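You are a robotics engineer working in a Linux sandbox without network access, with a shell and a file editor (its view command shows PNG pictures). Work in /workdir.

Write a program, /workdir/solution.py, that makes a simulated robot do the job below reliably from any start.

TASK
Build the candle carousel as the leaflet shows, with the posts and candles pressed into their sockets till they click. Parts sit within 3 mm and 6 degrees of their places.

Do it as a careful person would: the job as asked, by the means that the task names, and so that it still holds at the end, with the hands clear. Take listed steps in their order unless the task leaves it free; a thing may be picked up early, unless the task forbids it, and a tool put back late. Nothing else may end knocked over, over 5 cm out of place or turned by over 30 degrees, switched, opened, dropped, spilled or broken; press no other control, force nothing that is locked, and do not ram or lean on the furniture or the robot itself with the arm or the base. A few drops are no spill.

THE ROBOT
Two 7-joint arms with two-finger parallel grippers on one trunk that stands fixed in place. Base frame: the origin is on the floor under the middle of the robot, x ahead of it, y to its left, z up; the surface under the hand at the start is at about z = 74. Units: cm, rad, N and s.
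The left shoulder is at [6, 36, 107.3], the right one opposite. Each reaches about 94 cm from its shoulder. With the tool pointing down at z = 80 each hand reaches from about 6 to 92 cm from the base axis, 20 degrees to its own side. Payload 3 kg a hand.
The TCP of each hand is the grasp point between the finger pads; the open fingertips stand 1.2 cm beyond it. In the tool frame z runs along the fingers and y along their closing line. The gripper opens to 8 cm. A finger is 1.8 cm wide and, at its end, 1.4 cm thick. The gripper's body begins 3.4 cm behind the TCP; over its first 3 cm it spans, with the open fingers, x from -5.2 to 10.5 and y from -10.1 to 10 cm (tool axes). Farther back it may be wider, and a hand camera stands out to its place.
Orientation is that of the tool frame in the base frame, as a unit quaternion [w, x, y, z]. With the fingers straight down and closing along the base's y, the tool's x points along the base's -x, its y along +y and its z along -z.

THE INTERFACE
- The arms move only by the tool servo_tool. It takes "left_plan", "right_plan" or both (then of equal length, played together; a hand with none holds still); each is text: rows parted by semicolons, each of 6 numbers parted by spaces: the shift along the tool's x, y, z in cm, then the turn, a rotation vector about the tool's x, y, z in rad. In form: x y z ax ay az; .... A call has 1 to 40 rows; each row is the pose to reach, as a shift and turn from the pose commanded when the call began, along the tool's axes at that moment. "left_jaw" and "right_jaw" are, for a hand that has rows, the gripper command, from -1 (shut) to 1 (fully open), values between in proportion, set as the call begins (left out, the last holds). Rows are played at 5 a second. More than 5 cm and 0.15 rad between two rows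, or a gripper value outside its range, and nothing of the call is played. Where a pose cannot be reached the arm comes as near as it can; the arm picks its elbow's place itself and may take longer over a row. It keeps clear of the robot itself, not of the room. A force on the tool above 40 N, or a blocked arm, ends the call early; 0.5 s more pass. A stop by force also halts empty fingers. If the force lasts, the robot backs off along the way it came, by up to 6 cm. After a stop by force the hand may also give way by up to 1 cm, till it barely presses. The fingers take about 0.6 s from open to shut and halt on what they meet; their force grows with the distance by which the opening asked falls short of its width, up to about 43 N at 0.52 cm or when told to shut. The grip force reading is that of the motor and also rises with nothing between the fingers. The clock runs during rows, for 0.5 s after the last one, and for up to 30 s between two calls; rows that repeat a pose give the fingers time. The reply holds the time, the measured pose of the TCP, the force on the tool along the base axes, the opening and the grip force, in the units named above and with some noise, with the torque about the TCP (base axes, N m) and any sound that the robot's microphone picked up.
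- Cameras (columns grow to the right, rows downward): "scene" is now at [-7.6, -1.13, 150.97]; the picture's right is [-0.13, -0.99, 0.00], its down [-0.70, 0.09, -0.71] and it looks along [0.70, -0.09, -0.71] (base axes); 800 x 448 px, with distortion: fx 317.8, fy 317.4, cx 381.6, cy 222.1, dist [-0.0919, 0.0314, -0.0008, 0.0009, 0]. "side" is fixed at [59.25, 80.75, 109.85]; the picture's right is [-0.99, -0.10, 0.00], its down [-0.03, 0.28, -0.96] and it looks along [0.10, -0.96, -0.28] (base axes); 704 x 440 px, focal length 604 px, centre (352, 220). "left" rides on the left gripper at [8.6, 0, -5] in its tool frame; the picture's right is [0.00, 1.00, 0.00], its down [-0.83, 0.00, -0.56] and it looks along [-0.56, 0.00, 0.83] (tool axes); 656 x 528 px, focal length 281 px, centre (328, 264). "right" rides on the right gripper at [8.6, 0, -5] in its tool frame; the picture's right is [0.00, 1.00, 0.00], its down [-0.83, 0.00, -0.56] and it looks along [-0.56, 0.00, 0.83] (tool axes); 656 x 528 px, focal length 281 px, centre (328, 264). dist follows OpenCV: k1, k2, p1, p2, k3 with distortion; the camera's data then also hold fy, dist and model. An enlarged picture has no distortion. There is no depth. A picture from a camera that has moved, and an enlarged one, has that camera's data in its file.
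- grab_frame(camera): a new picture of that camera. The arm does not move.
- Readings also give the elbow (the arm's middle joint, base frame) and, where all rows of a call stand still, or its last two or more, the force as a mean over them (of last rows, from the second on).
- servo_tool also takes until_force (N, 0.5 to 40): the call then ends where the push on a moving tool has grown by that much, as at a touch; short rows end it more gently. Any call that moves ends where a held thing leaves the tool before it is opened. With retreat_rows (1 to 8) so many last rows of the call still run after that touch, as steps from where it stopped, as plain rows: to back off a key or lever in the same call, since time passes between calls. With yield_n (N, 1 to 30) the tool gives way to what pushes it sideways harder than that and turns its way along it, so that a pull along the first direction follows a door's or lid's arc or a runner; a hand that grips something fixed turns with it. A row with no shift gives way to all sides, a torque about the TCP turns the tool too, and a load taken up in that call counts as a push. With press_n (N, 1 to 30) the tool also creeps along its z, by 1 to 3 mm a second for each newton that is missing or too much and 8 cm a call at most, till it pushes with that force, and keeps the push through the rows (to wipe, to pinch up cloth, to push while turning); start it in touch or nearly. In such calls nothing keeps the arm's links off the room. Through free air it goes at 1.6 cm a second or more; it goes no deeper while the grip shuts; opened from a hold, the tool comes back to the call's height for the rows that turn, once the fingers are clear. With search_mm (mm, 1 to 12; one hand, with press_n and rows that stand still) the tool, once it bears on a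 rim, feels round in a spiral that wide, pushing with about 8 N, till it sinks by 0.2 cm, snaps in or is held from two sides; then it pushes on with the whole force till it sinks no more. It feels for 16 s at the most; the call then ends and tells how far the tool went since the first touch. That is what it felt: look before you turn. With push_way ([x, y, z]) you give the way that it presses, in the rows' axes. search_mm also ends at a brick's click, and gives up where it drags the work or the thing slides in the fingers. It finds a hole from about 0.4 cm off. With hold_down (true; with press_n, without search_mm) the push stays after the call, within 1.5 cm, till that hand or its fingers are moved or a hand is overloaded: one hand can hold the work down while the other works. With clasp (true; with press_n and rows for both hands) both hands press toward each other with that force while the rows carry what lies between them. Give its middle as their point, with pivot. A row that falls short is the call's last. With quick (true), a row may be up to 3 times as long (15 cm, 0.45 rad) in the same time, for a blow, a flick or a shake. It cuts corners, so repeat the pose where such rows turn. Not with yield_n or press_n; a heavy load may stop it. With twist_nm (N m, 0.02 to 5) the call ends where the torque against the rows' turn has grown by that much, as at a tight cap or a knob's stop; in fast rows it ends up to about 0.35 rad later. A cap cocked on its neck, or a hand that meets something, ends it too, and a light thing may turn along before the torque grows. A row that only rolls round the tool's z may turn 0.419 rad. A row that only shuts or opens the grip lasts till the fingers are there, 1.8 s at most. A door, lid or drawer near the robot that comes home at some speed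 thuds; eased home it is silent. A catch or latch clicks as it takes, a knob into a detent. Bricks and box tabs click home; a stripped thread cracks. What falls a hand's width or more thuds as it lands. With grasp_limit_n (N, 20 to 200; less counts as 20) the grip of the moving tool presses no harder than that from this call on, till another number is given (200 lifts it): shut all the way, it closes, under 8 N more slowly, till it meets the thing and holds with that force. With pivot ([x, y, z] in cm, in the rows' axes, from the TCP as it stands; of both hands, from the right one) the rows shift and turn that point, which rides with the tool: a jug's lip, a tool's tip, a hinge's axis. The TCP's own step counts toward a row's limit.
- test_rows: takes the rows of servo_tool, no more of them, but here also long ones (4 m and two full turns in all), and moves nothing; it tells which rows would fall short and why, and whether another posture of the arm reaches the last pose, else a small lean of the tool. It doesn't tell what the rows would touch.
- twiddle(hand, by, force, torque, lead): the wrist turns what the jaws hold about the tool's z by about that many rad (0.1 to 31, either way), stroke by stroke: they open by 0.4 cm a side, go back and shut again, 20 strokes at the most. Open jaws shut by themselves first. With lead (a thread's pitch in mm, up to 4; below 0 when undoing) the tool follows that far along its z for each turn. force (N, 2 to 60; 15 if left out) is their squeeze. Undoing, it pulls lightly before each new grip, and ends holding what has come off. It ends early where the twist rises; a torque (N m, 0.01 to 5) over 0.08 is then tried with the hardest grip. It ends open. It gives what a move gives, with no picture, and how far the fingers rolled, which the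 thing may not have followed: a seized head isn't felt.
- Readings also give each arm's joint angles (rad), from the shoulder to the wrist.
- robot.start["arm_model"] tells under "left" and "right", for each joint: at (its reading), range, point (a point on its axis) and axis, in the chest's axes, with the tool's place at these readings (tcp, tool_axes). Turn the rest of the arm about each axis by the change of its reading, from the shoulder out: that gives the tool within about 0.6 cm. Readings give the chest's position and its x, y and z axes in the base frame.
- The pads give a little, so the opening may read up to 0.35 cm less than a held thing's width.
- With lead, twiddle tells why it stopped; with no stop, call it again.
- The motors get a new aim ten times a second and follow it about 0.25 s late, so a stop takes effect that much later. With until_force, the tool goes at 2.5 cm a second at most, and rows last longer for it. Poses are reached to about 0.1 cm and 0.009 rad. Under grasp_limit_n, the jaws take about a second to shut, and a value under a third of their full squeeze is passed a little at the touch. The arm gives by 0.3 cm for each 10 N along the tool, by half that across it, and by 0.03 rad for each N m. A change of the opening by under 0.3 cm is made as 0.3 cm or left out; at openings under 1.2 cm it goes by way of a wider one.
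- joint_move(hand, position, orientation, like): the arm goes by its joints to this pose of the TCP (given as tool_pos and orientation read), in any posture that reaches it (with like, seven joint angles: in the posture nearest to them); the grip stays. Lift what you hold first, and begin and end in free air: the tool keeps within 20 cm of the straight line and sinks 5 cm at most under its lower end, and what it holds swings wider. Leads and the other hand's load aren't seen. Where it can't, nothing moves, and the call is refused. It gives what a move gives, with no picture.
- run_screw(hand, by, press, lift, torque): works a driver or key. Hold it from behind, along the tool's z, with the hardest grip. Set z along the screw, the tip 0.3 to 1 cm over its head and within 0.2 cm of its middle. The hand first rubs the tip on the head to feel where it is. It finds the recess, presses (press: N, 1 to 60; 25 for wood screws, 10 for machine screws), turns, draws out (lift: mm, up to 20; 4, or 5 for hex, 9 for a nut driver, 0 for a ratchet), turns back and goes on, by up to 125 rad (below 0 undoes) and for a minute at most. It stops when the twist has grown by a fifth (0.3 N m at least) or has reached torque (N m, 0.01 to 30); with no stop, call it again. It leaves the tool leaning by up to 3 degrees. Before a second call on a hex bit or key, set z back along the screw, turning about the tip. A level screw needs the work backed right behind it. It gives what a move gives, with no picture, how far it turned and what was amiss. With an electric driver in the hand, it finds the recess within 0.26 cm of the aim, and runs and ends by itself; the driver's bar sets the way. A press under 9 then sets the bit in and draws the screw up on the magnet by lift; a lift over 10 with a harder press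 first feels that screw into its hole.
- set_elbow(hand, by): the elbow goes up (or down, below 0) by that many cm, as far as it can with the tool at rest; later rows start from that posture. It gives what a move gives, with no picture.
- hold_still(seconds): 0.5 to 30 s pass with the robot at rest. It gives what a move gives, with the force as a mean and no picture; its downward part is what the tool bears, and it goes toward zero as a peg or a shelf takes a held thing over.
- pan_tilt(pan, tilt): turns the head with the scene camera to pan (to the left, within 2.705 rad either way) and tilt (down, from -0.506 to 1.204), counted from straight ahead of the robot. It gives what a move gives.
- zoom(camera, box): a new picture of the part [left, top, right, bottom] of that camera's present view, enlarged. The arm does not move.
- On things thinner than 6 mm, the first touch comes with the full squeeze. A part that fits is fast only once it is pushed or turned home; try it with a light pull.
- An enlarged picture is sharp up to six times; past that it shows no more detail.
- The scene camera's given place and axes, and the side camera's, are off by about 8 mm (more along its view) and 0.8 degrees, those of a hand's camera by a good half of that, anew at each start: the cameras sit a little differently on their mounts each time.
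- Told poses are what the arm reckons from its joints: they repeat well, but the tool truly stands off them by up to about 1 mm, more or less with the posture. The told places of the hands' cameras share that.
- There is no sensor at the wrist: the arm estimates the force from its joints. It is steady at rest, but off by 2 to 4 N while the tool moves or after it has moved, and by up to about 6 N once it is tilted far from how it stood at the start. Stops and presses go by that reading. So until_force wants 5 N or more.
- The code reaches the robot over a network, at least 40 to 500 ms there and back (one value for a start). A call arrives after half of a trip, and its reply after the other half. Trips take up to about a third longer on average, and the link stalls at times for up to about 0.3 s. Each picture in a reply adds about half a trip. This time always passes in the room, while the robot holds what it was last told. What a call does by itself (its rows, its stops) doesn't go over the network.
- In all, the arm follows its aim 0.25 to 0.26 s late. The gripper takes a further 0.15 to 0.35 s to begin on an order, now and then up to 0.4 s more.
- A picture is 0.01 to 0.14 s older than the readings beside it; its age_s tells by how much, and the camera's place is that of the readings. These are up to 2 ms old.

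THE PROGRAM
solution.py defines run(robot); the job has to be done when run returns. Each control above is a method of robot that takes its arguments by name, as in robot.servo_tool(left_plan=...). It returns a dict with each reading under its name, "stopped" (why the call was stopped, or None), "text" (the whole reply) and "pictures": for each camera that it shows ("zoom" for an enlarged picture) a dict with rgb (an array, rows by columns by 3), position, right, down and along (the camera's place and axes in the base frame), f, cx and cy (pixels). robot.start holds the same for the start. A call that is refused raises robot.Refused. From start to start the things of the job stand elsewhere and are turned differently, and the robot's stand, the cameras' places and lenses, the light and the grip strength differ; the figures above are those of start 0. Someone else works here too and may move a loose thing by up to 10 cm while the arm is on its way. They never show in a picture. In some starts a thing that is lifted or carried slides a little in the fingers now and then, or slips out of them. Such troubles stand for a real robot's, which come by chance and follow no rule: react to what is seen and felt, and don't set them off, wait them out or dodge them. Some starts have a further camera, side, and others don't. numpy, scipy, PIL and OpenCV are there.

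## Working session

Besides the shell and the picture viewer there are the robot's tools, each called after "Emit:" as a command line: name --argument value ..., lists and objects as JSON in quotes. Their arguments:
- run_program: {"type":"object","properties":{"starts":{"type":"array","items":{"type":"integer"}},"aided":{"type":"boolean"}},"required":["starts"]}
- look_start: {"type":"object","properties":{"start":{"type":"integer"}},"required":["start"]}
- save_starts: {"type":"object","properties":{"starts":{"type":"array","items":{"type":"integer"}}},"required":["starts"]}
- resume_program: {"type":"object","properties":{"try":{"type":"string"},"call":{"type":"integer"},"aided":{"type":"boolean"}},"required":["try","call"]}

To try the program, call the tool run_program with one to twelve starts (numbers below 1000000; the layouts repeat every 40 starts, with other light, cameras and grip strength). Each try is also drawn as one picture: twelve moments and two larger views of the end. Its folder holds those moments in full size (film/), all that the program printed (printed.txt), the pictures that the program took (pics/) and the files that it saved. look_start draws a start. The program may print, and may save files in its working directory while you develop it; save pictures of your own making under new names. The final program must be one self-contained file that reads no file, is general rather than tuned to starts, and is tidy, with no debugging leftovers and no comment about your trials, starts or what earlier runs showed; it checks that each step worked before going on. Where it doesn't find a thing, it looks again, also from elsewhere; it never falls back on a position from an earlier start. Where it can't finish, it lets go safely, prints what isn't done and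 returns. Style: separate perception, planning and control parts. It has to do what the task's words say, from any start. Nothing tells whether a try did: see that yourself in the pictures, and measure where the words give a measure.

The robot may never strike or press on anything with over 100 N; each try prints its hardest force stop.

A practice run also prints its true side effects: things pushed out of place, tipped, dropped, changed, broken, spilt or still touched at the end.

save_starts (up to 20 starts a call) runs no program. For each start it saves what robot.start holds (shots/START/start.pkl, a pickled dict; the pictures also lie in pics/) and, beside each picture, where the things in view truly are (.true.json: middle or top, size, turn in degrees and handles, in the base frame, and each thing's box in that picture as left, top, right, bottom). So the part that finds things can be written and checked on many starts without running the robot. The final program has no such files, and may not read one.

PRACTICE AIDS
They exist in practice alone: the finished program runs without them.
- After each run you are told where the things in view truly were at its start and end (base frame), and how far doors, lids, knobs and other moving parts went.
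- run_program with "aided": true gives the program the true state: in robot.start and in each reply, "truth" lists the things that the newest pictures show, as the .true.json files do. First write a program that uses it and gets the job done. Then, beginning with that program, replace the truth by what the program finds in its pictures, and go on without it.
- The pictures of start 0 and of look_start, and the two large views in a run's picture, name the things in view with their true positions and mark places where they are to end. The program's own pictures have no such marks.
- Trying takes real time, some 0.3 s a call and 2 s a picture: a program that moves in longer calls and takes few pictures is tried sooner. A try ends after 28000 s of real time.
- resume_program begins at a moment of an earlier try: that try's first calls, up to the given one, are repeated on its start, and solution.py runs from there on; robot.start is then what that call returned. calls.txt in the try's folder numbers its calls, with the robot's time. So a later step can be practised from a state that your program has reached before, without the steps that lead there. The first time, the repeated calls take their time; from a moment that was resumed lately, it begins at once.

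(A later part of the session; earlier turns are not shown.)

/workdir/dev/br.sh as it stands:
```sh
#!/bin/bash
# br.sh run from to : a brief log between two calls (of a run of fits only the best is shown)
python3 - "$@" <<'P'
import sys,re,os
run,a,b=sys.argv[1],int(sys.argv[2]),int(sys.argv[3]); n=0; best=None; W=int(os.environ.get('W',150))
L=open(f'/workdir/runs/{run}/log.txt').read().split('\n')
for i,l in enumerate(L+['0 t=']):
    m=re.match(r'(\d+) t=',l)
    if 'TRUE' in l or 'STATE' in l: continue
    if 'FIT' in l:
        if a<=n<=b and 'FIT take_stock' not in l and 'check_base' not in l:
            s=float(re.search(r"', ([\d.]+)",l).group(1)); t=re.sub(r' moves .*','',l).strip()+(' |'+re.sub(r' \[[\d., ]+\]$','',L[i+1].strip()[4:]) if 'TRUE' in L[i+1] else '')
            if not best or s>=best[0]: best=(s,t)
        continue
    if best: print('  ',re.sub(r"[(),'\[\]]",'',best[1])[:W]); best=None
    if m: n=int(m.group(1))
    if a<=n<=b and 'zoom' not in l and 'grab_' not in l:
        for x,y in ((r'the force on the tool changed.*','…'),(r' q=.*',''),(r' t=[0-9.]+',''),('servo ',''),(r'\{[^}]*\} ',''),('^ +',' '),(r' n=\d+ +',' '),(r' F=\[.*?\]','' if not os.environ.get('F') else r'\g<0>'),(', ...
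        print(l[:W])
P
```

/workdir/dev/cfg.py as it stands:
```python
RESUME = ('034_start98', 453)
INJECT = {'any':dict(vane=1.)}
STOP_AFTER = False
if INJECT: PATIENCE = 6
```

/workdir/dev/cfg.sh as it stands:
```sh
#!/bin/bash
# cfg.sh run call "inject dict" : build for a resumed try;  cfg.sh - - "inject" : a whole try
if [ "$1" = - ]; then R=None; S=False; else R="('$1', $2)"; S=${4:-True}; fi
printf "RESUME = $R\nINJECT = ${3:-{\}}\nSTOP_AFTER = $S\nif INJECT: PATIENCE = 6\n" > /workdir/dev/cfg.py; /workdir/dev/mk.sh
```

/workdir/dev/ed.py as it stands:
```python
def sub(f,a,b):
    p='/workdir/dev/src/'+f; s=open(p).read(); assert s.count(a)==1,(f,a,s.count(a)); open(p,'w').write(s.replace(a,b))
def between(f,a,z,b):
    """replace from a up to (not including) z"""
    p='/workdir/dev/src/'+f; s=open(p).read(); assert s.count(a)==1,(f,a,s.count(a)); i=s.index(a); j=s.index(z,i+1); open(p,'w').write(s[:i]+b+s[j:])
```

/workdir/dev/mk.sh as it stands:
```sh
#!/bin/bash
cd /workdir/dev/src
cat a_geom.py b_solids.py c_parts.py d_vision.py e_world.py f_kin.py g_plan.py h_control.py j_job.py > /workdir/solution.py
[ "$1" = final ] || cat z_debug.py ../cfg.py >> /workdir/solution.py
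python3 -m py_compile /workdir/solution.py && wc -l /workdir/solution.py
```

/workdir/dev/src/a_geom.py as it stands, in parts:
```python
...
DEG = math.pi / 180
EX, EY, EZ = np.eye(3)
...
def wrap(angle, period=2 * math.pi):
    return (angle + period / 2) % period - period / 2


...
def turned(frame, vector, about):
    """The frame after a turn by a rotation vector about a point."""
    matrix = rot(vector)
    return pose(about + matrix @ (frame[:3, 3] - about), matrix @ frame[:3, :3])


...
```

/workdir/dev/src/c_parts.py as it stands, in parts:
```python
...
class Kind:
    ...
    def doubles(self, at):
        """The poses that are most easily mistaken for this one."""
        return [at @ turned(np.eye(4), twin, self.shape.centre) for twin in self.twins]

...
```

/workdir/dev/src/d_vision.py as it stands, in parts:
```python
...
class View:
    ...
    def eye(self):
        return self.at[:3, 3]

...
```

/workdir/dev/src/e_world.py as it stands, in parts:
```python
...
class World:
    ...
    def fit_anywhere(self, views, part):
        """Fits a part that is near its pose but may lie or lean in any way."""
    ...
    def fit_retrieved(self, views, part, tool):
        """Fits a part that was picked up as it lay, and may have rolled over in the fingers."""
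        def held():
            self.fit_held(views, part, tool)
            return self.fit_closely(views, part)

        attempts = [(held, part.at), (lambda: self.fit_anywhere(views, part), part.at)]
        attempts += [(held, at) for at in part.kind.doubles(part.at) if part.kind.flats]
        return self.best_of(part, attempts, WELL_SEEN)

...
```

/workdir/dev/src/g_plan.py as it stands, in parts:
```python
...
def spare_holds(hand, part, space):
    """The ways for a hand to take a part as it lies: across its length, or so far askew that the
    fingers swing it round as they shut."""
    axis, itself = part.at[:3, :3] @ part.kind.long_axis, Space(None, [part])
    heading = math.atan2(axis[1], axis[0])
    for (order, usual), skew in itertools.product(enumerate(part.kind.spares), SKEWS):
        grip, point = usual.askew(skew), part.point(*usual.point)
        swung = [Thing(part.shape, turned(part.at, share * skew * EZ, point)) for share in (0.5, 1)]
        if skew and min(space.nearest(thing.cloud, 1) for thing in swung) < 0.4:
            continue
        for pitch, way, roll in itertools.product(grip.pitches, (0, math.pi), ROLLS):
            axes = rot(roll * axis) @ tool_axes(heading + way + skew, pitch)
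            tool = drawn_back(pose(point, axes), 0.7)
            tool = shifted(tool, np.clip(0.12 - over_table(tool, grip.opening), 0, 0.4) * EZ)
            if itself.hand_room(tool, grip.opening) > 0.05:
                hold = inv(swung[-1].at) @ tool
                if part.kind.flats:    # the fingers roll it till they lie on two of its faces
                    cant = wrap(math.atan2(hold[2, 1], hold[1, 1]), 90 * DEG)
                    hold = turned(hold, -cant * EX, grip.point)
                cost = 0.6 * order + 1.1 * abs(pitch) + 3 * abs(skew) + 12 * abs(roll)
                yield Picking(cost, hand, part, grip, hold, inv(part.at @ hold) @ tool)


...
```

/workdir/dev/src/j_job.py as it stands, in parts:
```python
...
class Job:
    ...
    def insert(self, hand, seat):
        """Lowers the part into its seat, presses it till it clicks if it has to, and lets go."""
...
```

```bash
cd /workdir/dev; head -2 ../runs/034_start98/calls.txt | cut -c1-150; tail -1 ../runs/034_start98/calls.txt | cut -c1-150; W=160 ./br.sh 035_start98 453 530 | grep -v "servo\|rest<\|travel<"
```

```text
1 1.9 s servo_tool
2 5.0 s servo_tool
523 1119.5 s servo_tool
   FIT refresh vane 0.2 84.48 -43.28 74.9 144.9 161.9 | vane 80.1 -43.9 74.7 58.0 36
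## the vane is not where it was
   FIT fit_resting vane 0.92 79.97 -10.14 74.94 22.2 161.9 | vane 79.9 -10.1 74.9 22.0 163
   FIT refresh vane 0.92 79.96 -9.95 74.95 22.4 161.9 | vane 79.9 -10.1 74.9 22.0 163
472 right take_hold<pick<fetch p=[77.36 -11.56 80.56] gap=5.47
473 right take_hold<pick<fetch p=[77.3 -11.53 75.53] gap=5.48
474 right set_gap<grasp<take_hold p=[77.3 -11.55 75.53] gap=0.92
475 right pick<fetch p=[77.27 -11.54 76.74] gap=0.92
 TEXT ['heard: thud'] STOP None
## INJECT drop vane [ 72.  -18.2 102.8] gap 0.0
## the vane slipped out of the fingers
480 right back_off<take_stock p=[72.45 -21.14 108.97] gap=0.0
   FIT fit_resting vane 0.88 70.97 -17.52 74.92 -19.2 161.9 | vane 70.9 -17.5 74.9 -19.0 163
   FIT look vane 0.15 64.55 -8.11 94.91 -103.5 4.1 | vane 70.9 -17.5 74.9 -19.0 163
   FIT look vane 0.14 59.68 -3.57 95.27 -162.4 0.1 | vane 70.9 -17.5 74.9 -19.0 163
   FIT look vane 0.13 64.37 -8.02 95.16 -104.6 0.7 | vane 70.9 -17.5 74.9 -19.0 163
   FIT look vane 0.11 70.87 -5.82 94.96 -41.0 3.7 | vane 70.9 -17.5 74.9 -19.0 163
   FIT fit_along vane 0.19 64.3 -7.66 95.18 -106.6 7.6 | vane 70.9 -17.5 74.9 -19.0 163
   FIT fit_resting vane 0.96 80.26 -44.02 74.63 60.7 36.0 | vane 80.1 -43.9 74.7 58.0 36
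   FIT refresh vane 0.94 80.21 -43.87 74.63 60.8 36.0 | vane 80.1 -43.9 74.7 58.0 36
511 right take_hold<pick<fetch p=[78.52 -46.33 81.05] gap=2.97
512 right take_hold<pick<fetch p=[78.47 -46.35 76.11] gap=2.97
513 right set_gap<grasp<take_hold p=[78.46 -46.33 76.09] gap=1.32
514 right pick<fetch p=[78.5 -46.29 77.41] gap=1.32
515 left watch<attend<deliver p=[61.42 21.99 108.04] gap=8.0
   FIT fit_along vane 0.66 71.73 1.39 100.04 -92.7 174.0 | vane 72.4 0.5 99.1 17.0 35
## the vane has shifted in the fingers
523 set_e right raise_elbow<forward p=[59.98 -45.98 103.98] gap=1.32
 TEXT ['right hand out of reach approached as far as the arm can: row 1'] STOP None
526 right set_down<lay_down<forward p=[58.89 19.27 76.27] gap=1.3
 TEXT ["stopped in row 16 (right hand): …
527 right set_gap<release<withdraw p=[58.83 19.26 76.21] gap=3.0
528 right withdraw<set_down<lay_down p=[58.83 19.28 82.17] gap=3.0
   FIT refresh vane 0.26 58.87 19.87 75.83 49.0 163.7 | vane 60.7 21.6 74.7 48.0 36
## the vane is not where it was
530 right back_off<take_stock p=[58.8 19.31 87.16] gap=3.0
```

View /workdir/runs/035_start98/film.png

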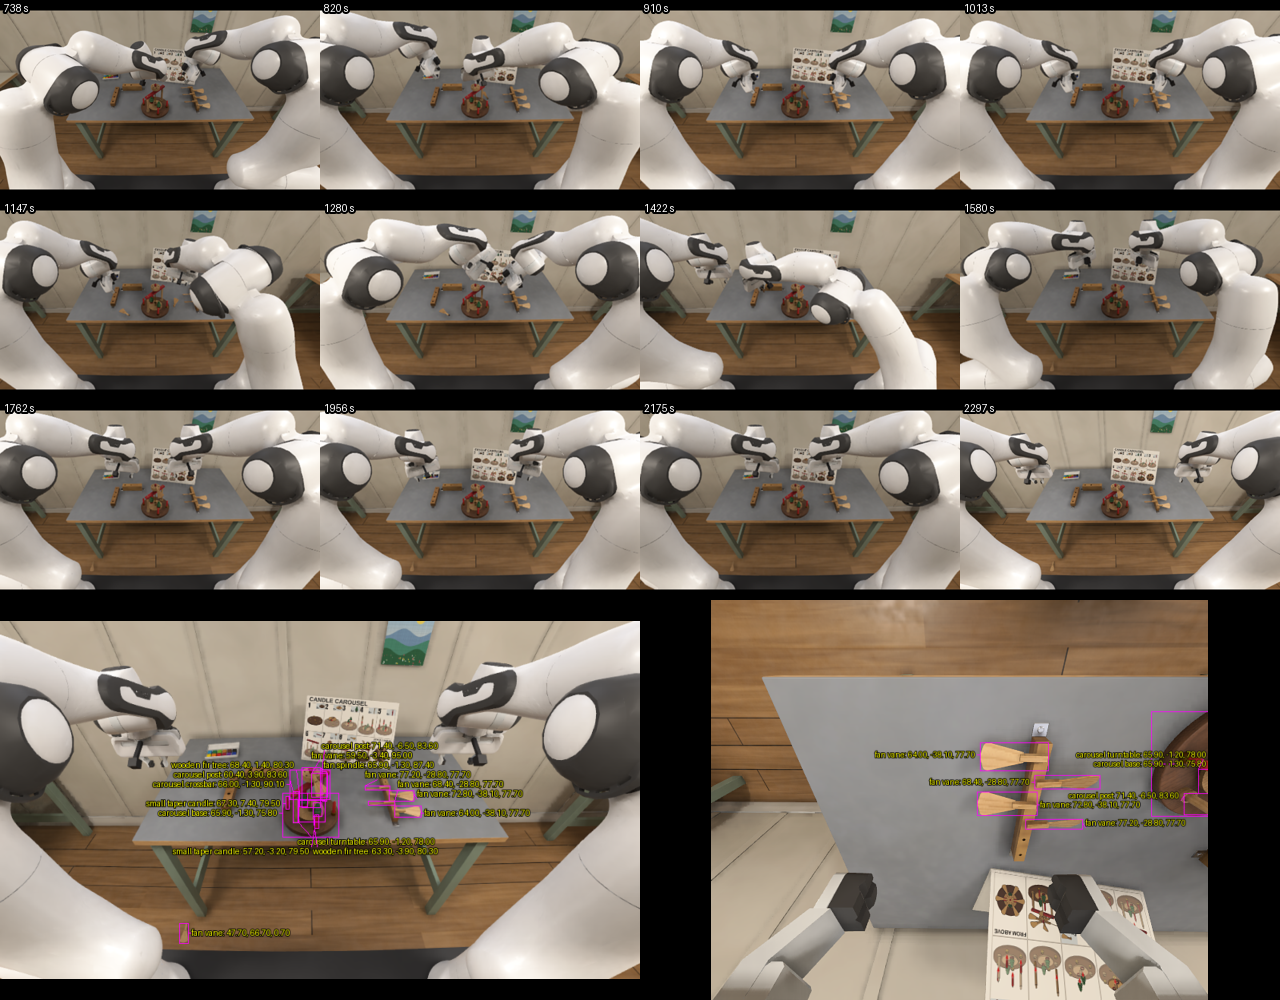

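```bash
cd /workdir/dev; python3 - <<'E'
from ed import *
sub('e_world.py','''        attempts = [(held, part.at), (lambda: self.fit_anywhere(views, part), part.at)]
        attempts += [(held, at) for at in part.kind.doubles(part.at) if part.kind.flats]
''','''        rolls = sorted(np.arange(-108, 109, 18) * DEG, key=abs) if part.kind.flats else [0]
        attempts = [(held, part.at @ turned(np.eye(4), roll * EX, part.shape.centre))
                    for roll in rolls]
        attempts.insert(5, (lambda: self.fit_anywhere(views, part), part.at))
''')
sub('g_plan.py','''                if part.kind.flats:    # the fingers roll it till they lie on two of its faces
                    cant = wrap(math.atan2(hold[2, 1], hold[1, 1]), 90 * DEG)
                    hold = turned(hold, -cant * EX, grip.point)
                cost = 0.6 * order + 1.1 * abs(pitch) + 3 * abs(skew) + 12 * abs(roll)
''','''                # A part with flat sides rolls till the fingers lie on two of them.
                cant = part.kind.flats * wrap(math.atan2(hold[2, 1], hold[1, 1]), 90 * DEG)
                hold = turned(hold, -cant * EX, grip.point)
                cost = 0.6 * order + np.abs([pitch, skew, roll, cant]) @ (1.1, 3, 12, 15)
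''')
E
./cfg.sh 031_start98 372 "{'any':dict(vane=1.),'when':(0,.7)}" False
```

```text
2833 /workdir/solution.py
```

Emit:
resume_program --try "031_start98" --call 372 --aided true

```text
start 98: the program ran to its end; ended at 1362 s after 276 calls; force stops 0; side effects: none; picture: runs/036_start98/film.png
truly, at the start (base frame, cm): carousel base middle [77.9, -8.6, 75.8], turned -89.0 degrees; carousel turntable middle [64.2, 21.3, 75.5], turned -77.0 degrees; wooden fir tree middle [82.6, 26.8, 77.1], turned 90.0 degrees; wooden fir tree middle [82.3, 18.5, 77.1], turned 107.0 degrees; carousel crossbar middle [60.9, -14.4, 74.6], turned -109.0 degrees; fan spindle middle [89.1, 12.4, 84.3], turned -90.0 degrees; fan vane middle [64.0, -38.1, 77.7], turned -90.0 degrees; fan vane middle [68.4, -28.8, 77.7], turned 90.0 degrees; fan vane middle [72.8, -38.1, 77.7], turned -90.0 degrees; fan vane middle [77.2, -28.8, 77.7], turned 90.0 degrees; fan vane middle [81.6, -38.1, 77.7], turned -90.0 degrees; fan vane middle [86.0, -28.8, 77.7], turned 90.0 degrees; carousel post middle [89.0, 24.7, 82.4], turned 90.0 degrees; carousel post middle [89.0, 19.3, 82.4], turned 90.0 degrees; small taper candle middle [70.2, 32.0, 78.3], turned 90.0 degrees; small taper candle middle [75.7, 32.0, 78.3], turned 90.0 degrees
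truly, at the end (base frame, cm): carousel base middle [65.9, -1.3, 75.8], turned -43.0 degrees; carousel turntable middle [65.9, -1.3, 78.0], turned -44.0 degrees; wooden fir tree middle [68.4, 1.4, 80.3], turned -15.0 degrees; wooden fir tree middle [63.3, -3.9, 80.3], turned -1.0 degrees; carousel crossbar middle [66.0, -1.3, 90.1], turned 137.0 degrees; fan spindle middle [66.0, -1.3, 87.4], turned -102.0 degrees; fan vane middle [59.6, -3.4, 95.0], turned -162.0 degrees; fan vane middle [61.1, 3.3, 95.0], turned 138.0 degrees; fan vane middle [71.2, -5.9, 94.9], turned -42.0 degrees; fan vane middle [67.6, 5.4, 94.9], turned 78.0 degrees; fan vane middle [73.4, -3.2, 76.8], turned 152.0 degrees; fan vane middle [72.6, 0.8, 94.9], turned 18.0 degrees; carousel post middle [71.4, -6.5, 83.6], turned 92.0 degrees; carousel post middle [60.4, 3.9, 83.6], turned 137.0 degrees; small taper candle middle [57.2, -3.2, 79.5], turned 92.0 degrees; small taper candle middle [67.3, 7.4, 79.5], turned 3.0 degrees
385 INJECT drop vane [74.2 -2.7 99.1] gap 0.0
385 the vane slipped out of the fingers
466 INJECT drop vane [ 70.4   0.3 102.1] gap 0.0
466 the vane slipped out of the fingers
521 the vane has shifted in the fingers
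597 neither hand can take the vane to its place
606 neither hand can take the vane to its place
614 neither hand can take the vane to its place
622 neither hand can take the vane to its place
630 neither hand can take the vane to its place
638 neither hand can take the vane to its place
646 neither hand can take the vane to its place
648 Not done: 1 x vane
648 calls 648 real 329 cpu 67
```

```bash
cd /workdir/dev; W=130 ./br.sh 036_start98 384 398 | grep -E "FIT|##"; echo; W=130 ./br.sh 036_start98 465 530 | grep -E "FIT|##|grasp"; ls ../runs/036_start98/fit_39*
```

```text
## INJECT drop vane [74.2 -2.7 99.1] gap 0.0
## the vane slipped out of the fingers
   FIT fit_resting vane 0.94 83.34 -11.88 74.96 68.9 161.9 | vane 83.2 -11.9 74.9 68.0 163

## INJECT drop vane [ 70.4   0.3 102.1] gap 0.0
## the vane slipped out of the fingers
   FIT look vane 0.17 64.3 -7.82 95.29 -105.9 1.5 | vane 72.7 0.6 94.9 17.0 5
   FIT look vane 0.13 70.9 -5.85 94.98 -41.6 3.3 | vane 72.7 0.6 94.9 17.0 5
   FIT fit_along vane 0.85 73.34 -3.07 76.89 150.3 29.7 | vane 73.4 -3.2 76.8 152.0 29
   FIT refresh vane 0.9 77.28 -28.76 77.61 90.1 3.8 | vane 77.2 -28.8 77.7 90.0 4
487 right set_gap<grasp<take_hold p=[77.28 -31.56 79.07] gap=0.9
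   FIT fit_held vane 0.89 67.64 5.22 99.4 76.7 1.4 | vane 67.6 5.2 99.3 77.0 2
   FIT line_up vane 0.93 67.67 5.36 97.24 76.7 1.3 spindle 0.86 66.07 -1.25 87.49 76.6 0.9 vane 0.74 72.7 0.66 94.88 16.6 4.5 | vane 
   FIT fit vane 0.87 67.81 5.35 94.98 76.4 3.5 spindle 0.89 66.06 -1.25 87.51 76.2 0.9 vane 0.75 72.7 0.62 94.89 16.3 4.5 | vane 67.8
   FIT refresh vane 0.88 72.85 -38.02 77.66 -89.8 3.7 | vane 72.8 -38.1 77.7 -90.0 4
514 right set_gap<grasp<take_hold p=[72.83 -35.21 79.15] gap=0.9
   FIT fit_along vane 0.85 71.09 -5.91 98.73 -43.8 7.7 | vane 71.1 -6.0 98.7 -44.0 8
## the vane has shifted in the fingers
   FIT fit_along vane 0.87 71.07 -5.95 99.12 -43.8 0.8 | vane 71.1 -6.1 99.1 -44.0 1
   FIT line_up vane 0.9 71.02 -5.99 96.99 -44.4 1.2 spindle 0.87 65.98 -1.18 87.5 76.4 1.0 vane 0.86 67.73 5.43 94.98 76.6 3.5 vane 0
../runs/036_start98/fit_390.jpg
../runs/036_start98/fit_390.pkl
../runs/036_start98/fit_392.jpg
../runs/036_start98/fit_392.pkl
```

```bash
cd /workdir/dev; ./cfg.sh - -
```

```text
2833 /workdir/solution.py
```

Emit:
run_program --starts '[128,129,130,131,132,133,134,135,136,137]' --aided true

```text
start 128: the program ran to its end; ended at 881 s after 544 calls; force stops 0; side effects: none; picture: runs/037_start128/film.png
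truly, at the start (base frame, cm): carousel base middle [77.1, -8.4, 75.8], turned -77.0 degrees; carousel turntable middle [63.5, 16.8, 75.5], turned -70.0 degrees; wooden fir tree middle [74.6, 22.6, 77.1], turned 103.0 degrees; wooden fir tree middle [82.1, 14.3, 77.1], turned 64.0 degrees; carousel crossbar middle [57.4, -13.5, 74.6], turned -88.0 degrees; fan spindle middle [89.1, 12.4, 84.3], turned -90.0 degrees; fan vane middle [64.0, -38.1, 77.7], turned -90.0 degrees; fan vane middle [68.4, -28.8, 77.7], turned 90.0 degrees; fan vane middle [72.8, -38.1, 77.7], turned -90.0 degrees; fan vane middle [77.2, -28.8, 77.7], turned 90.0 degrees; fan vane middle [81.6, -38.1, 77.7], turned -90.0 degrees; fan vane middle [86.0, -28.8, 77.7], turned 90.0 degrees; carousel post middle [89.0, 24.7, 82.4], turned 90.0 degrees; carousel post middle [89.0, 19.3, 82.4], turned 90.0 degrees; small taper candle middle [70.2, 32.0, 78.3], turned 90.0 degrees; small taper candle middle [75.7, 32.0, 78.3], turned 90.0 degrees
truly, at the end (base frame, cm): carousel base middle [65.7, -1.5, 75.8], turned -42.0 degrees; carousel turntable middle [65.7, -1.5, 78.0], turned -42.0 degrees; wooden fir tree middle [63.2, -4.2, 80.3], turned -64.0 degrees; wooden fir tree middle [68.1, 1.2, 80.3], turned -49.0 degrees; carousel crossbar middle [65.8, -1.5, 90.1], turned -42.0 degrees; fan spindle middle [65.8, -1.5, 87.4], turned -104.0 degrees; fan vane middle [64.2, -8.0, 95.0], turned -104.0 degrees; fan vane middle [59.3, -3.3, 95.0], turned -164.0 degrees; fan vane middle [70.8, -6.1, 94.9], turned -44.0 degrees; fan vane middle [60.9, 3.3, 95.0], turned 136.0 degrees; fan vane middle [67.5, 5.2, 94.9], turned 76.0 degrees; fan vane middle [72.4, 0.5, 94.9], turned 16.0 degrees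; carousel post middle [60.1, 3.6, 83.6], turned 93.0 degrees; carousel post middle [71.3, -6.6, 83.6], turned 93.0 degrees; small taper candle middle [57.1, -3.5, 79.5], turned 92.0 degrees; small taper candle middle [66.9, 7.3, 79.5], turned 3.0 degrees
544 The carousel is built.
544 calls 544 real 557 cpu 74

start 129: the program ran to its end; ended at 900 s after 539 calls; force stops 0; side effects: none; picture: runs/037_start129/film.png
truly, at the start (base frame, cm): carousel base middle [80.4, -6.1, 75.8], turned -96.0 degrees; carousel turntable middle [63.4, 15.7, 75.5], turned -81.0 degrees; wooden fir tree middle [78.9, 25.5, 77.1], turned 81.0 degrees; wooden fir tree middle [79.0, 14.6, 77.1], turned 95.0 degrees; carousel crossbar middle [59.0, -9.3, 74.6], turned -95.0 degrees; fan spindle middle [89.1, 12.4, 84.3], turned -90.0 degrees; fan vane middle [64.0, -38.1, 77.7], turned -90.0 degrees; fan vane middle [68.4, -28.8, 77.7], turned 90.0 degrees; fan vane middle [72.8, -38.1, 77.7], turned -90.0 degrees; fan vane middle [77.2, -28.8, 77.7], turned 90.0 degrees; fan vane middle [81.6, -38.1, 77.7], turned -90.0 degrees; fan vane middle [86.0, -28.8, 77.7], turned 90.0 degrees; carousel post middle [89.0, 24.7, 82.4], turned 90.0 degrees; carousel post middle [89.0, 19.3, 82.4], turned 90.0 degrees; small taper candle middle [70.2, 32.0, 78.3], turned 90.0 degrees; small taper candle middle [75.7, 32.0, 78.3], turned 90.0 degrees
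truly, at the end (base frame, cm): carousel base middle [65.9, -2.2, 75.8], turned -43.0 degrees; carousel turntable middle [65.9, -2.2, 78.0], turned -43.0 degrees; wooden fir tree middle [63.4, -4.9, 80.3], turned -39.0 degrees; wooden fir tree middle [68.4, 0.5, 80.3], turned -9.0 degrees; carousel crossbar middle [66.0, -2.2, 90.1], turned -43.0 degrees; fan spindle middle [66.0, -2.2, 87.4], turned -104.0 degrees; fan vane middle [64.5, -8.9, 94.9], turned -104.0 degrees; fan vane middle [59.5, -4.1, 95.0], turned -164.0 degrees; fan vane middle [71.0, -7.0, 94.9], turned -44.0 degrees; fan vane middle [61.2, 2.5, 95.0], turned 136.0 degrees; fan vane middle [67.7, 4.4, 95.0], turned 76.0 degrees; fan vane middle [72.6, -0.3, 94.9], turned 16.0 degrees; carousel post middle [71.4, -7.4, 83.6], turned 77.0 degrees; carousel post middle [60.3, 2.9, 83.6], turned 92.0 degrees; small taper candle middle [67.2, 6.5, 79.5], turned 32.0 degrees; small taper candle middle [57.2, -4.2, 79.5], turned 92.0 degrees
539 The carousel is built.
539 calls 539 real 565 cpu 71

start 130: the program ran to its end; ended at 1147 s after 634 calls; force stops 0; side effects: none; picture: runs/037_start130/film.png
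truly, at the start (base frame, cm): carousel base middle [77.9, -9.8, 75.8], turned -83.0 degrees; carousel turntable middle [65.0, 20.8, 75.5], turned -75.0 degrees; wooden fir tree middle [81.1, 21.8, 77.1], turned 59.0 degrees; wooden fir tree middle [71.5, 8.7, 77.1], turned 59.0 degrees; carousel crossbar middle [61.0, 1.2, 74.6], turned -98.0 degrees; fan spindle middle [89.1, 12.4, 84.3], turned -90.0 degrees; fan vane middle [64.0, -38.1, 77.7], turned -90.0 degrees; fan vane middle [68.4, -28.8, 77.7], turned 90.0 degrees; fan vane middle [72.8, -38.1, 77.7], turned -90.0 degrees; fan vane middle [77.2, -28.8, 77.7], turned 90.0 degrees; fan vane middle [81.6, -38.1, 77.7], turned -90.0 degrees; fan vane middle [86.0, -28.8, 77.7], turned 90.0 degrees; carousel post middle [89.0, 24.7, 82.4], turned 90.0 degrees; carousel post middle [89.0, 19.3, 82.4], turned 90.0 degrees; small taper candle middle [70.2, 32.0, 78.3], turned 90.0 degrees; small taper candle middle [75.7, 32.0, 78.3], turned 90.0 degrees
truly, at the end (base frame, cm): carousel base middle [65.9, -4.2, 75.8], turned -43.0 degrees; carousel turntable middle [65.9, -4.2, 78.0], turned -44.0 degrees; wooden fir tree middle [68.5, -1.6, 80.3], turned -26.0 degrees; wooden fir tree middle [63.3, -6.9, 80.3], turned 34.0 degrees; carousel crossbar middle [65.9, -4.2, 90.1], turned -43.0 degrees; fan spindle middle [66.0, -4.2, 87.4], turned -105.0 degrees; fan vane middle [64.2, -10.8, 95.0], turned -105.0 degrees; fan vane middle [59.4, -5.9, 95.0], turned -165.0 degrees; fan vane middle [67.9, 2.4, 94.9], turned 75.0 degrees; fan vane middle [72.6, -2.5, 94.9], turned 15.0 degrees; fan vane middle [61.3, 0.7, 95.0], turned 135.0 degrees; fan vane middle [70.8, -9.1, 94.9], turned -45.0 degrees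; carousel post middle [60.3, 0.9, 83.6], turned 77.0 degrees; carousel post middle [71.5, -9.4, 83.6], turned 77.0 degrees; small taper candle middle [67.1, 4.5, 79.5], turned 33.0 degrees; small taper candle middle [57.2, -6.2, 79.5], turned 92.0 degrees
392 the left hand finds no place to look from
397 the left hand finds no place to look from
402 the left hand finds no place to look from
407 the left hand finds no place to look from
436 the left hand finds no place to look from
456 the left hand finds no place to look from
461 the left hand finds no place to look from
488 the left hand finds no place to look from
498 the left hand finds no place to look from
508 the left hand finds no place to look from
634 The carousel is built.
634 calls 634 real 665 cpu 89

start 131: the program ran to its end; ended at 958 s after 560 calls; force stops 0; side effects: none; picture: runs/037_start131/film.png
truly, at the start (base frame, cm): carousel base middle [76.6, -7.8, 75.8], turned -79.0 degrees; carousel turntable middle [65.9, 13.4, 75.5], turned -87.0 degrees; wooden fir tree middle [79.1, 25.9, 77.1], turned 83.0 degrees; wooden fir tree middle [76.0, 11.6, 77.1], turned 90.0 degrees; carousel crossbar middle [57.0, -10.0, 74.6], turned -89.0 degrees; fan spindle middle [89.1, 12.4, 84.3], turned -90.0 degrees; fan vane middle [64.0, -38.1, 77.7], turned -90.0 degrees; fan vane middle [68.4, -28.9, 77.7], turned 90.0 degrees; fan vane middle [72.8, -38.1, 77.7], turned -90.0 degrees; fan vane middle [77.2, -28.9, 77.7], turned 90.0 degrees; fan vane middle [81.6, -38.1, 77.7], turned -90.0 degrees; fan vane middle [86.0, -28.9, 77.7], turned 90.0 degrees; carousel post middle [89.0, 24.7, 82.4], turned 90.0 degrees; carousel post middle [89.0, 19.3, 82.4], turned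 90.0 degrees; small taper candle middle [70.2, 32.0, 78.3], turned 90.0 degrees; small taper candle middle [75.7, 32.0, 78.3], turned 90.0 degrees
truly, at the end (base frame, cm): carousel base middle [66.1, -5.1, 75.8], turned -43.0 degrees; carousel turntable middle [66.0, -5.1, 78.0], turned -44.0 degrees; wooden fir tree middle [68.6, -2.5, 80.3], turned -40.0 degrees; wooden fir tree middle [63.5, -7.7, 80.3], turned 19.0 degrees; carousel crossbar middle [66.1, -5.1, 90.1], turned -43.0 degrees; fan spindle middle [66.2, -5.1, 87.4], turned -102.0 degrees; fan vane middle [64.9, -11.7, 95.0], turned -102.0 degrees; fan vane middle [59.8, -7.2, 95.1], turned -162.0 degrees; fan vane middle [71.4, -9.6, 94.8], turned -42.0 degrees; fan vane middle [61.2, -0.5, 95.0], turned 138.0 degrees; fan vane middle [67.7, 1.6, 94.9], turned 78.0 degrees; fan vane middle [72.8, -2.9, 94.8], turned 18.0 degrees; carousel post middle [60.5, 0.1, 83.6], turned 62.0 degrees; carousel post middle [71.6, -10.2, 83.6], turned 77.0 degrees; small taper candle middle [67.3, 3.7, 79.5], turned 33.0 degrees; small taper candle middle [57.4, -7.1, 79.5], turned 93.0 degrees
35 the crossbar could not be taken
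560 The carousel is built.
560 calls 560 real 607 cpu 80

start 132: the program ran to its end; ended at 823 s after 554 calls; force stops 0; side effects: none; picture: runs/037_start132/film.png
truly, at the start (base frame, cm): carousel base middle [79.5, -5.5, 75.8], turned -94.0 degrees; carousel turntable middle [63.5, 20.2, 75.5], turned -81.0 degrees; wooden fir tree middle [74.3, 21.2, 77.1], turned 67.0 degrees; wooden fir tree middle [76.3, 15.2, 77.1], turned 123.0 degrees; carousel crossbar middle [58.4, -4.3, 74.6], turned -102.0 degrees; fan spindle middle [89.1, 12.4, 84.3], turned -90.0 degrees; fan vane middle [64.0, -38.1, 77.7], turned -90.0 degrees; fan vane middle [68.4, -28.8, 77.7], turned 90.0 degrees; fan vane middle [72.8, -38.1, 77.7], turned -90.0 degrees; fan vane middle [77.2, -28.8, 77.7], turned 90.0 degrees; fan vane middle [81.6, -38.1, 77.7], turned -90.0 degrees; fan vane middle [86.0, -28.8, 77.7], turned 90.0 degrees; carousel post middle [89.0, 24.7, 82.4], turned 90.0 degrees; carousel post middle [89.0, 19.3, 82.4], turned 90.0 degrees; small taper candle middle [70.2, 32.0, 78.3], turned 90.0 degrees; small taper candle middle [75.7, 32.0, 78.3], turned 90.0 degrees
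truly, at the end (base frame, cm): carousel base middle [65.5, -1.0, 75.8], turned -43.0 degrees; carousel turntable middle [65.4, -1.0, 78.0], turned -43.0 degrees; wooden fir tree middle [62.9, -3.7, 80.3], turned -19.0 degrees; wooden fir tree middle [67.9, 1.7, 80.3], turned 42.0 degrees; carousel crossbar middle [65.5, -0.9, 90.1], turned -43.0 degrees; fan spindle middle [65.4, -0.9, 87.4], turned -104.0 degrees; fan vane middle [63.9, -7.4, 95.1], turned -104.0 degrees; fan vane middle [58.9, -2.6, 95.0], turned -164.0 degrees; fan vane middle [70.4, -5.5, 95.0], turned -44.0 degrees; fan vane middle [60.6, 4.0, 94.9], turned 136.0 degrees; fan vane middle [72.1, 1.1, 94.9], turned 16.0 degrees; fan vane middle [67.2, 5.9, 94.8], turned 76.0 degrees; carousel post middle [71.0, -6.1, 83.6], turned 78.0 degrees; carousel post middle [59.9, 4.2, 83.6], turned 92.0 degrees; small taper candle middle [66.7, 7.8, 79.5], turned 32.0 degrees; small taper candle middle [56.8, -2.9, 79.5], turned 92.0 degrees
554 The carousel is built.
554 calls 554 real 534 cpu 75

start 133: the program ran to its end; ended at 873 s after 552 calls; force stops 0; side effects: none; picture: runs/037_start133/film.png
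truly, at the start (base frame, cm): carousel base middle [78.2, -7.9, 75.8], turned -83.0 degrees; carousel turntable middle [64.2, 17.4, 75.5], turned -71.0 degrees; wooden fir tree middle [74.5, 24.4, 77.1], turned 87.0 degrees; wooden fir tree middle [75.4, 11.9, 77.1], turned 121.0 degrees; carousel crossbar middle [61.8, -5.5, 74.6], turned -97.0 degrees; fan spindle middle [89.1, 12.4, 84.3], turned -90.0 degrees; fan vane middle [64.0, -38.1, 77.7], turned -90.0 degrees; fan vane middle [68.4, -28.9, 77.7], turned 90.0 degrees; fan vane middle [72.8, -38.1, 77.7], turned -90.0 degrees; fan vane middle [77.2, -28.9, 77.7], turned 90.0 degrees; fan vane middle [81.6, -38.1, 77.7], turned -90.0 degrees; fan vane middle [86.0, -28.9, 77.7], turned 90.0 degrees; carousel post middle [89.0, 24.7, 82.4], turned 90.0 degrees; carousel post middle [89.0, 19.3, 82.4], turned 90.0 degrees; small taper candle middle [70.2, 32.0, 78.3], turned 90.0 degrees; small taper candle middle [75.7, 32.0, 78.3], turned 90.0 degrees
truly, at the end (base frame, cm): carousel base middle [66.1, -1.4, 75.8], turned -43.0 degrees; carousel turntable middle [66.0, -1.4, 78.0], turned -42.0 degrees; wooden fir tree middle [63.6, -4.1, 80.3], turned -95.0 degrees; wooden fir tree middle [68.5, 1.3, 80.3], turned 53.0 degrees; carousel crossbar middle [66.1, -1.3, 90.1], turned -43.0 degrees; fan spindle middle [66.1, -1.3, 87.4], turned -103.0 degrees; fan vane middle [64.6, -7.9, 95.0], turned -103.0 degrees; fan vane middle [59.6, -3.2, 95.0], turned -163.0 degrees; fan vane middle [71.2, -5.8, 95.0], turned -43.0 degrees; fan vane middle [61.1, 3.4, 94.9], turned 137.0 degrees; fan vane middle [67.7, 5.4, 94.9], turned 77.0 degrees; fan vane middle [72.7, 0.8, 94.9], turned 17.0 degrees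; carousel post middle [71.6, -6.5, 83.6], turned 77.0 degrees; carousel post middle [60.5, 3.8, 83.6], turned 92.0 degrees; small taper candle middle [67.3, 7.4, 79.5], turned 32.0 degrees; small taper candle middle [57.4, -3.3, 79.5], turned 92.0 degrees
552 The carousel is built.
552 calls 552 real 533 cpu 64

start 134: the program ran to its end; ended at 998 s after 562 calls; force stops 0; side effects: none; picture: runs/037_start134/film.png
truly, at the start (base frame, cm): carousel base middle [80.3, -6.2, 75.8], turned -108.0 degrees; carousel turntable middle [64.1, 21.6, 75.5], turned -82.0 degrees; wooden fir tree middle [70.6, 11.7, 77.1], turned 122.0 degrees; wooden fir tree middle [77.9, 16.0, 77.1], turned 78.0 degrees; carousel crossbar middle [60.7, 0.2, 74.6], turned -105.0 degrees; fan spindle middle [89.1, 12.4, 84.3], turned -90.0 degrees; fan vane middle [64.0, -38.1, 77.7], turned -90.0 degrees; fan vane middle [68.4, -28.8, 77.7], turned 90.0 degrees; fan vane middle [72.8, -38.1, 77.7], turned -90.0 degrees; fan vane middle [77.2, -28.8, 77.7], turned 90.0 degrees; fan vane middle [81.6, -38.1, 77.7], turned -90.0 degrees; fan vane middle [86.0, -28.8, 77.7], turned 90.0 degrees; carousel post middle [89.0, 24.7, 82.4], turned 90.0 degrees; carousel post middle [89.0, 19.3, 82.4], turned 90.0 degrees; small taper candle middle [70.2, 32.0, 78.3], turned 90.0 degrees; small taper candle middle [75.7, 32.0, 78.3], turned 90.0 degrees
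truly, at the end (base frame, cm): carousel base middle [65.7, -1.3, 75.8], turned -43.0 degrees; carousel turntable middle [65.7, -1.3, 78.0], turned -44.0 degrees; wooden fir tree middle [63.1, -4.0, 80.3], turned 84.0 degrees; wooden fir tree middle [68.2, 1.3, 80.3], turned 2.0 degrees; carousel crossbar middle [65.7, -1.3, 90.1], turned -43.0 degrees; fan spindle middle [65.7, -1.3, 87.4], turned -102.0 degrees; fan vane middle [64.4, -8.0, 95.0], turned -102.0 degrees; fan vane middle [59.3, -3.4, 95.0], turned -162.0 degrees; fan vane middle [70.9, -5.8, 94.9], turned -42.0 degrees; fan vane middle [60.8, 3.3, 95.0], turned 138.0 degrees; fan vane middle [67.2, 5.4, 94.9], turned 78.0 degrees; fan vane middle [72.3, 0.8, 94.9], turned 18.0 degrees; carousel post middle [71.2, -6.6, 83.6], turned 77.0 degrees; carousel post middle [60.2, 3.9, 83.6], turned 92.0 degrees; small taper candle middle [67.1, 7.4, 79.5], turned 31.0 degrees; small taper candle middle [57.0, -3.2, 79.5], turned 91.0 degrees
562 The carousel is built.
562 calls 562 real 588 cpu 65

start 135: the program ran to its end; ended at 856 s after 555 calls; force stops 0; side effects: none; picture: runs/037_start135/film.png
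truly, at the start (base frame, cm): carousel base middle [78.1, -9.8, 75.8], turned -85.0 degrees; carousel turntable middle [63.9, 13.9, 75.5], turned -68.0 degrees; wooden fir tree middle [82.9, 21.6, 77.1], turned 100.0 degrees; wooden fir tree middle [79.8, 10.7, 77.1], turned 62.0 degrees; carousel crossbar middle [61.4, -6.0, 74.6], turned -94.0 degrees; fan spindle middle [89.1, 12.4, 84.3], turned -90.0 degrees; fan vane middle [64.0, -38.1, 77.7], turned -90.0 degrees; fan vane middle [68.4, -28.9, 77.7], turned 90.0 degrees; fan vane middle [72.8, -38.1, 77.7], turned -90.0 degrees; fan vane middle [77.2, -28.9, 77.7], turned 90.0 degrees; fan vane middle [81.6, -38.1, 77.7], turned -90.0 degrees; fan vane middle [86.0, -28.9, 77.7], turned 90.0 degrees; carousel post middle [89.0, 24.7, 82.4], turned 90.0 degrees; carousel post middle [89.0, 19.3, 82.4], turned 90.0 degrees; small taper candle middle [70.2, 32.0, 78.3], turned 90.0 degrees; small taper candle middle [75.7, 32.0, 78.3], turned 90.0 degrees
truly, at the end (base frame, cm): carousel base middle [66.2, -4.4, 75.8], turned -45.0 degrees; carousel turntable middle [66.3, -4.4, 78.0], turned -45.0 degrees; wooden fir tree middle [68.9, -1.8, 80.3], turned -9.0 degrees; wooden fir tree middle [63.7, -7.0, 80.3], turned -75.0 degrees; carousel crossbar middle [66.3, -4.3, 90.1], turned -45.0 degrees; fan spindle middle [66.3, -4.3, 87.4], turned -106.0 degrees; fan vane middle [64.4, -10.9, 95.0], turned -106.0 degrees; fan vane middle [59.7, -5.9, 95.0], turned -166.0 degrees; fan vane middle [61.6, 0.6, 95.0], turned 134.0 degrees; fan vane middle [71.1, -9.3, 94.9], turned -46.0 degrees; fan vane middle [68.3, 2.2, 94.9], turned 74.0 degrees; fan vane middle [73.0, -2.7, 94.9], turned 14.0 degrees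; carousel post middle [71.6, -9.7, 83.6], turned 76.0 degrees; carousel post middle [60.8, 1.0, 83.6], turned 91.0 degrees; small taper candle middle [57.5, -6.0, 79.5], turned 120.0 degrees; small taper candle middle [67.8, 4.3, 79.5], turned -11.0 degrees
555 The carousel is built.
555 calls 555 real 556 cpu 72

start 136: the program ran to its end; ended at 1035 s after 548 calls; force stops 0; side effects: none; picture: runs/037_start136/film.png
truly, at the start (base frame, cm): carousel base middle [77.1, -8.6, 75.8], turned -84.0 degrees; carousel turntable middle [67.2, 20.2, 75.5], turned -88.0 degrees; wooden fir tree middle [78.3, 24.8, 77.1], turned 78.0 degrees; wooden fir tree middle [64.3, 10.9, 77.1], turned 60.0 degrees; carousel crossbar middle [59.9, -11.4, 74.6], turned -74.0 degrees; fan spindle middle [89.1, 12.4, 84.3], turned -90.0 degrees; fan vane middle [64.0, -38.1, 77.7], turned -90.0 degrees; fan vane middle [68.4, -28.9, 77.7], turned 90.0 degrees; fan vane middle [72.8, -38.1, 77.7], turned -90.0 degrees; fan vane middle [77.2, -28.9, 77.7], turned 90.0 degrees; fan vane middle [81.6, -38.1, 77.7], turned -90.0 degrees; fan vane middle [86.0, -28.9, 77.7], turned 90.0 degrees; carousel post middle [89.0, 24.7, 82.4], turned 90.0 degrees; carousel post middle [89.0, 19.3, 82.4], turned 90.0 degrees; small taper candle middle [70.2, 32.0, 78.3], turned 90.0 degrees; small taper candle middle [75.7, 32.0, 78.3], turned 90.0 degrees
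truly, at the end (base frame, cm): carousel base middle [65.9, -3.4, 75.8], turned -43.0 degrees; carousel turntable middle [65.8, -3.4, 78.0], turned -41.0 degrees; wooden fir tree middle [68.3, -0.6, 80.3], turned -36.0 degrees; wooden fir tree middle [63.4, -6.2, 80.3], turned 8.0 degrees; carousel crossbar middle [66.0, -3.4, 90.1], turned 137.0 degrees; fan spindle middle [66.0, -3.4, 87.4], turned -104.0 degrees; fan vane middle [64.5, -10.0, 95.0], turned -104.0 degrees; fan vane middle [59.6, -5.3, 95.1], turned -164.0 degrees; fan vane middle [71.1, -8.1, 94.9], turned -44.0 degrees; fan vane middle [61.2, 1.4, 95.0], turned 136.0 degrees; fan vane middle [67.7, 3.3, 94.9], turned 76.0 degrees; fan vane middle [72.7, -1.4, 94.8], turned 16.0 degrees; carousel post middle [71.5, -8.5, 83.6], turned 77.0 degrees; carousel post middle [60.3, 1.8, 83.6], turned 92.0 degrees; small taper candle middle [67.2, 5.4, 79.5], turned 33.0 degrees; small taper candle middle [57.3, -5.3, 79.5], turned 92.0 degrees
548 The carousel is built.
548 calls 548 real 604 cpu 75

start 137: the program ran to its end; ended at 855 s after 529 calls; force stops 0; side effects: none; picture: runs/037_start137/film.png
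truly, at the start (base frame, cm): carousel base middle [80.1, -8.9, 75.8], turned -104.0 degrees; carousel turntable middle [65.1, 17.1, 75.5], turned -63.0 degrees; wooden fir tree middle [79.0, 21.6, 77.1], turned 71.0 degrees; wooden fir tree middle [78.7, 11.9, 77.1], turned 67.0 degrees; carousel crossbar middle [60.9, -10.1, 74.6], turned -112.0 degrees; fan spindle middle [89.1, 12.4, 84.3], turned -90.0 degrees; fan vane middle [64.0, -38.1, 77.7], turned -90.0 degrees; fan vane middle [68.4, -28.8, 77.7], turned 90.0 degrees; fan vane middle [72.8, -38.1, 77.7], turned -90.0 degrees; fan vane middle [77.2, -28.8, 77.7], turned 90.0 degrees; fan vane middle [81.6, -38.1, 77.7], turned -90.0 degrees; fan vane middle [86.0, -28.8, 77.7], turned 90.0 degrees; carousel post middle [89.0, 24.7, 82.4], turned 90.0 degrees; carousel post middle [89.0, 19.3, 82.4], turned 90.0 degrees; small taper candle middle [70.2, 32.0, 78.3], turned 90.0 degrees; small taper candle middle [75.7, 32.0, 78.3], turned 90.0 degrees
truly, at the end (base frame, cm): carousel base middle [66.1, -1.4, 75.8], turned -43.0 degrees; carousel turntable middle [66.1, -1.5, 78.0], turned -43.0 degrees; wooden fir tree middle [68.5, 1.2, 80.3], turned -11.0 degrees; wooden fir tree middle [63.6, -4.2, 80.3], turned -67.0 degrees; carousel crossbar middle [66.1, -1.4, 90.1], turned -43.0 degrees; fan spindle middle [66.1, -1.4, 87.4], turned -104.0 degrees; fan vane middle [64.4, -8.0, 95.0], turned -104.0 degrees; fan vane middle [59.5, -3.3, 94.9], turned -164.0 degrees; fan vane middle [71.0, -6.1, 95.0], turned -44.0 degrees; fan vane middle [61.1, 3.3, 94.9], turned 136.0 degrees; fan vane middle [67.7, 5.3, 94.9], turned 76.0 degrees; fan vane middle [72.6, 0.5, 94.9], turned 16.0 degrees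; carousel post middle [60.5, 3.7, 83.6], turned 93.0 degrees; carousel post middle [71.6, -6.6, 83.6], turned 77.0 degrees; small taper candle middle [67.4, 7.3, 79.5], turned 17.0 degrees; small taper candle middle [57.4, -3.4, 79.5], turned 92.0 degrees
529 The carousel is built.
529 calls 529 real 544 cpu 70
```

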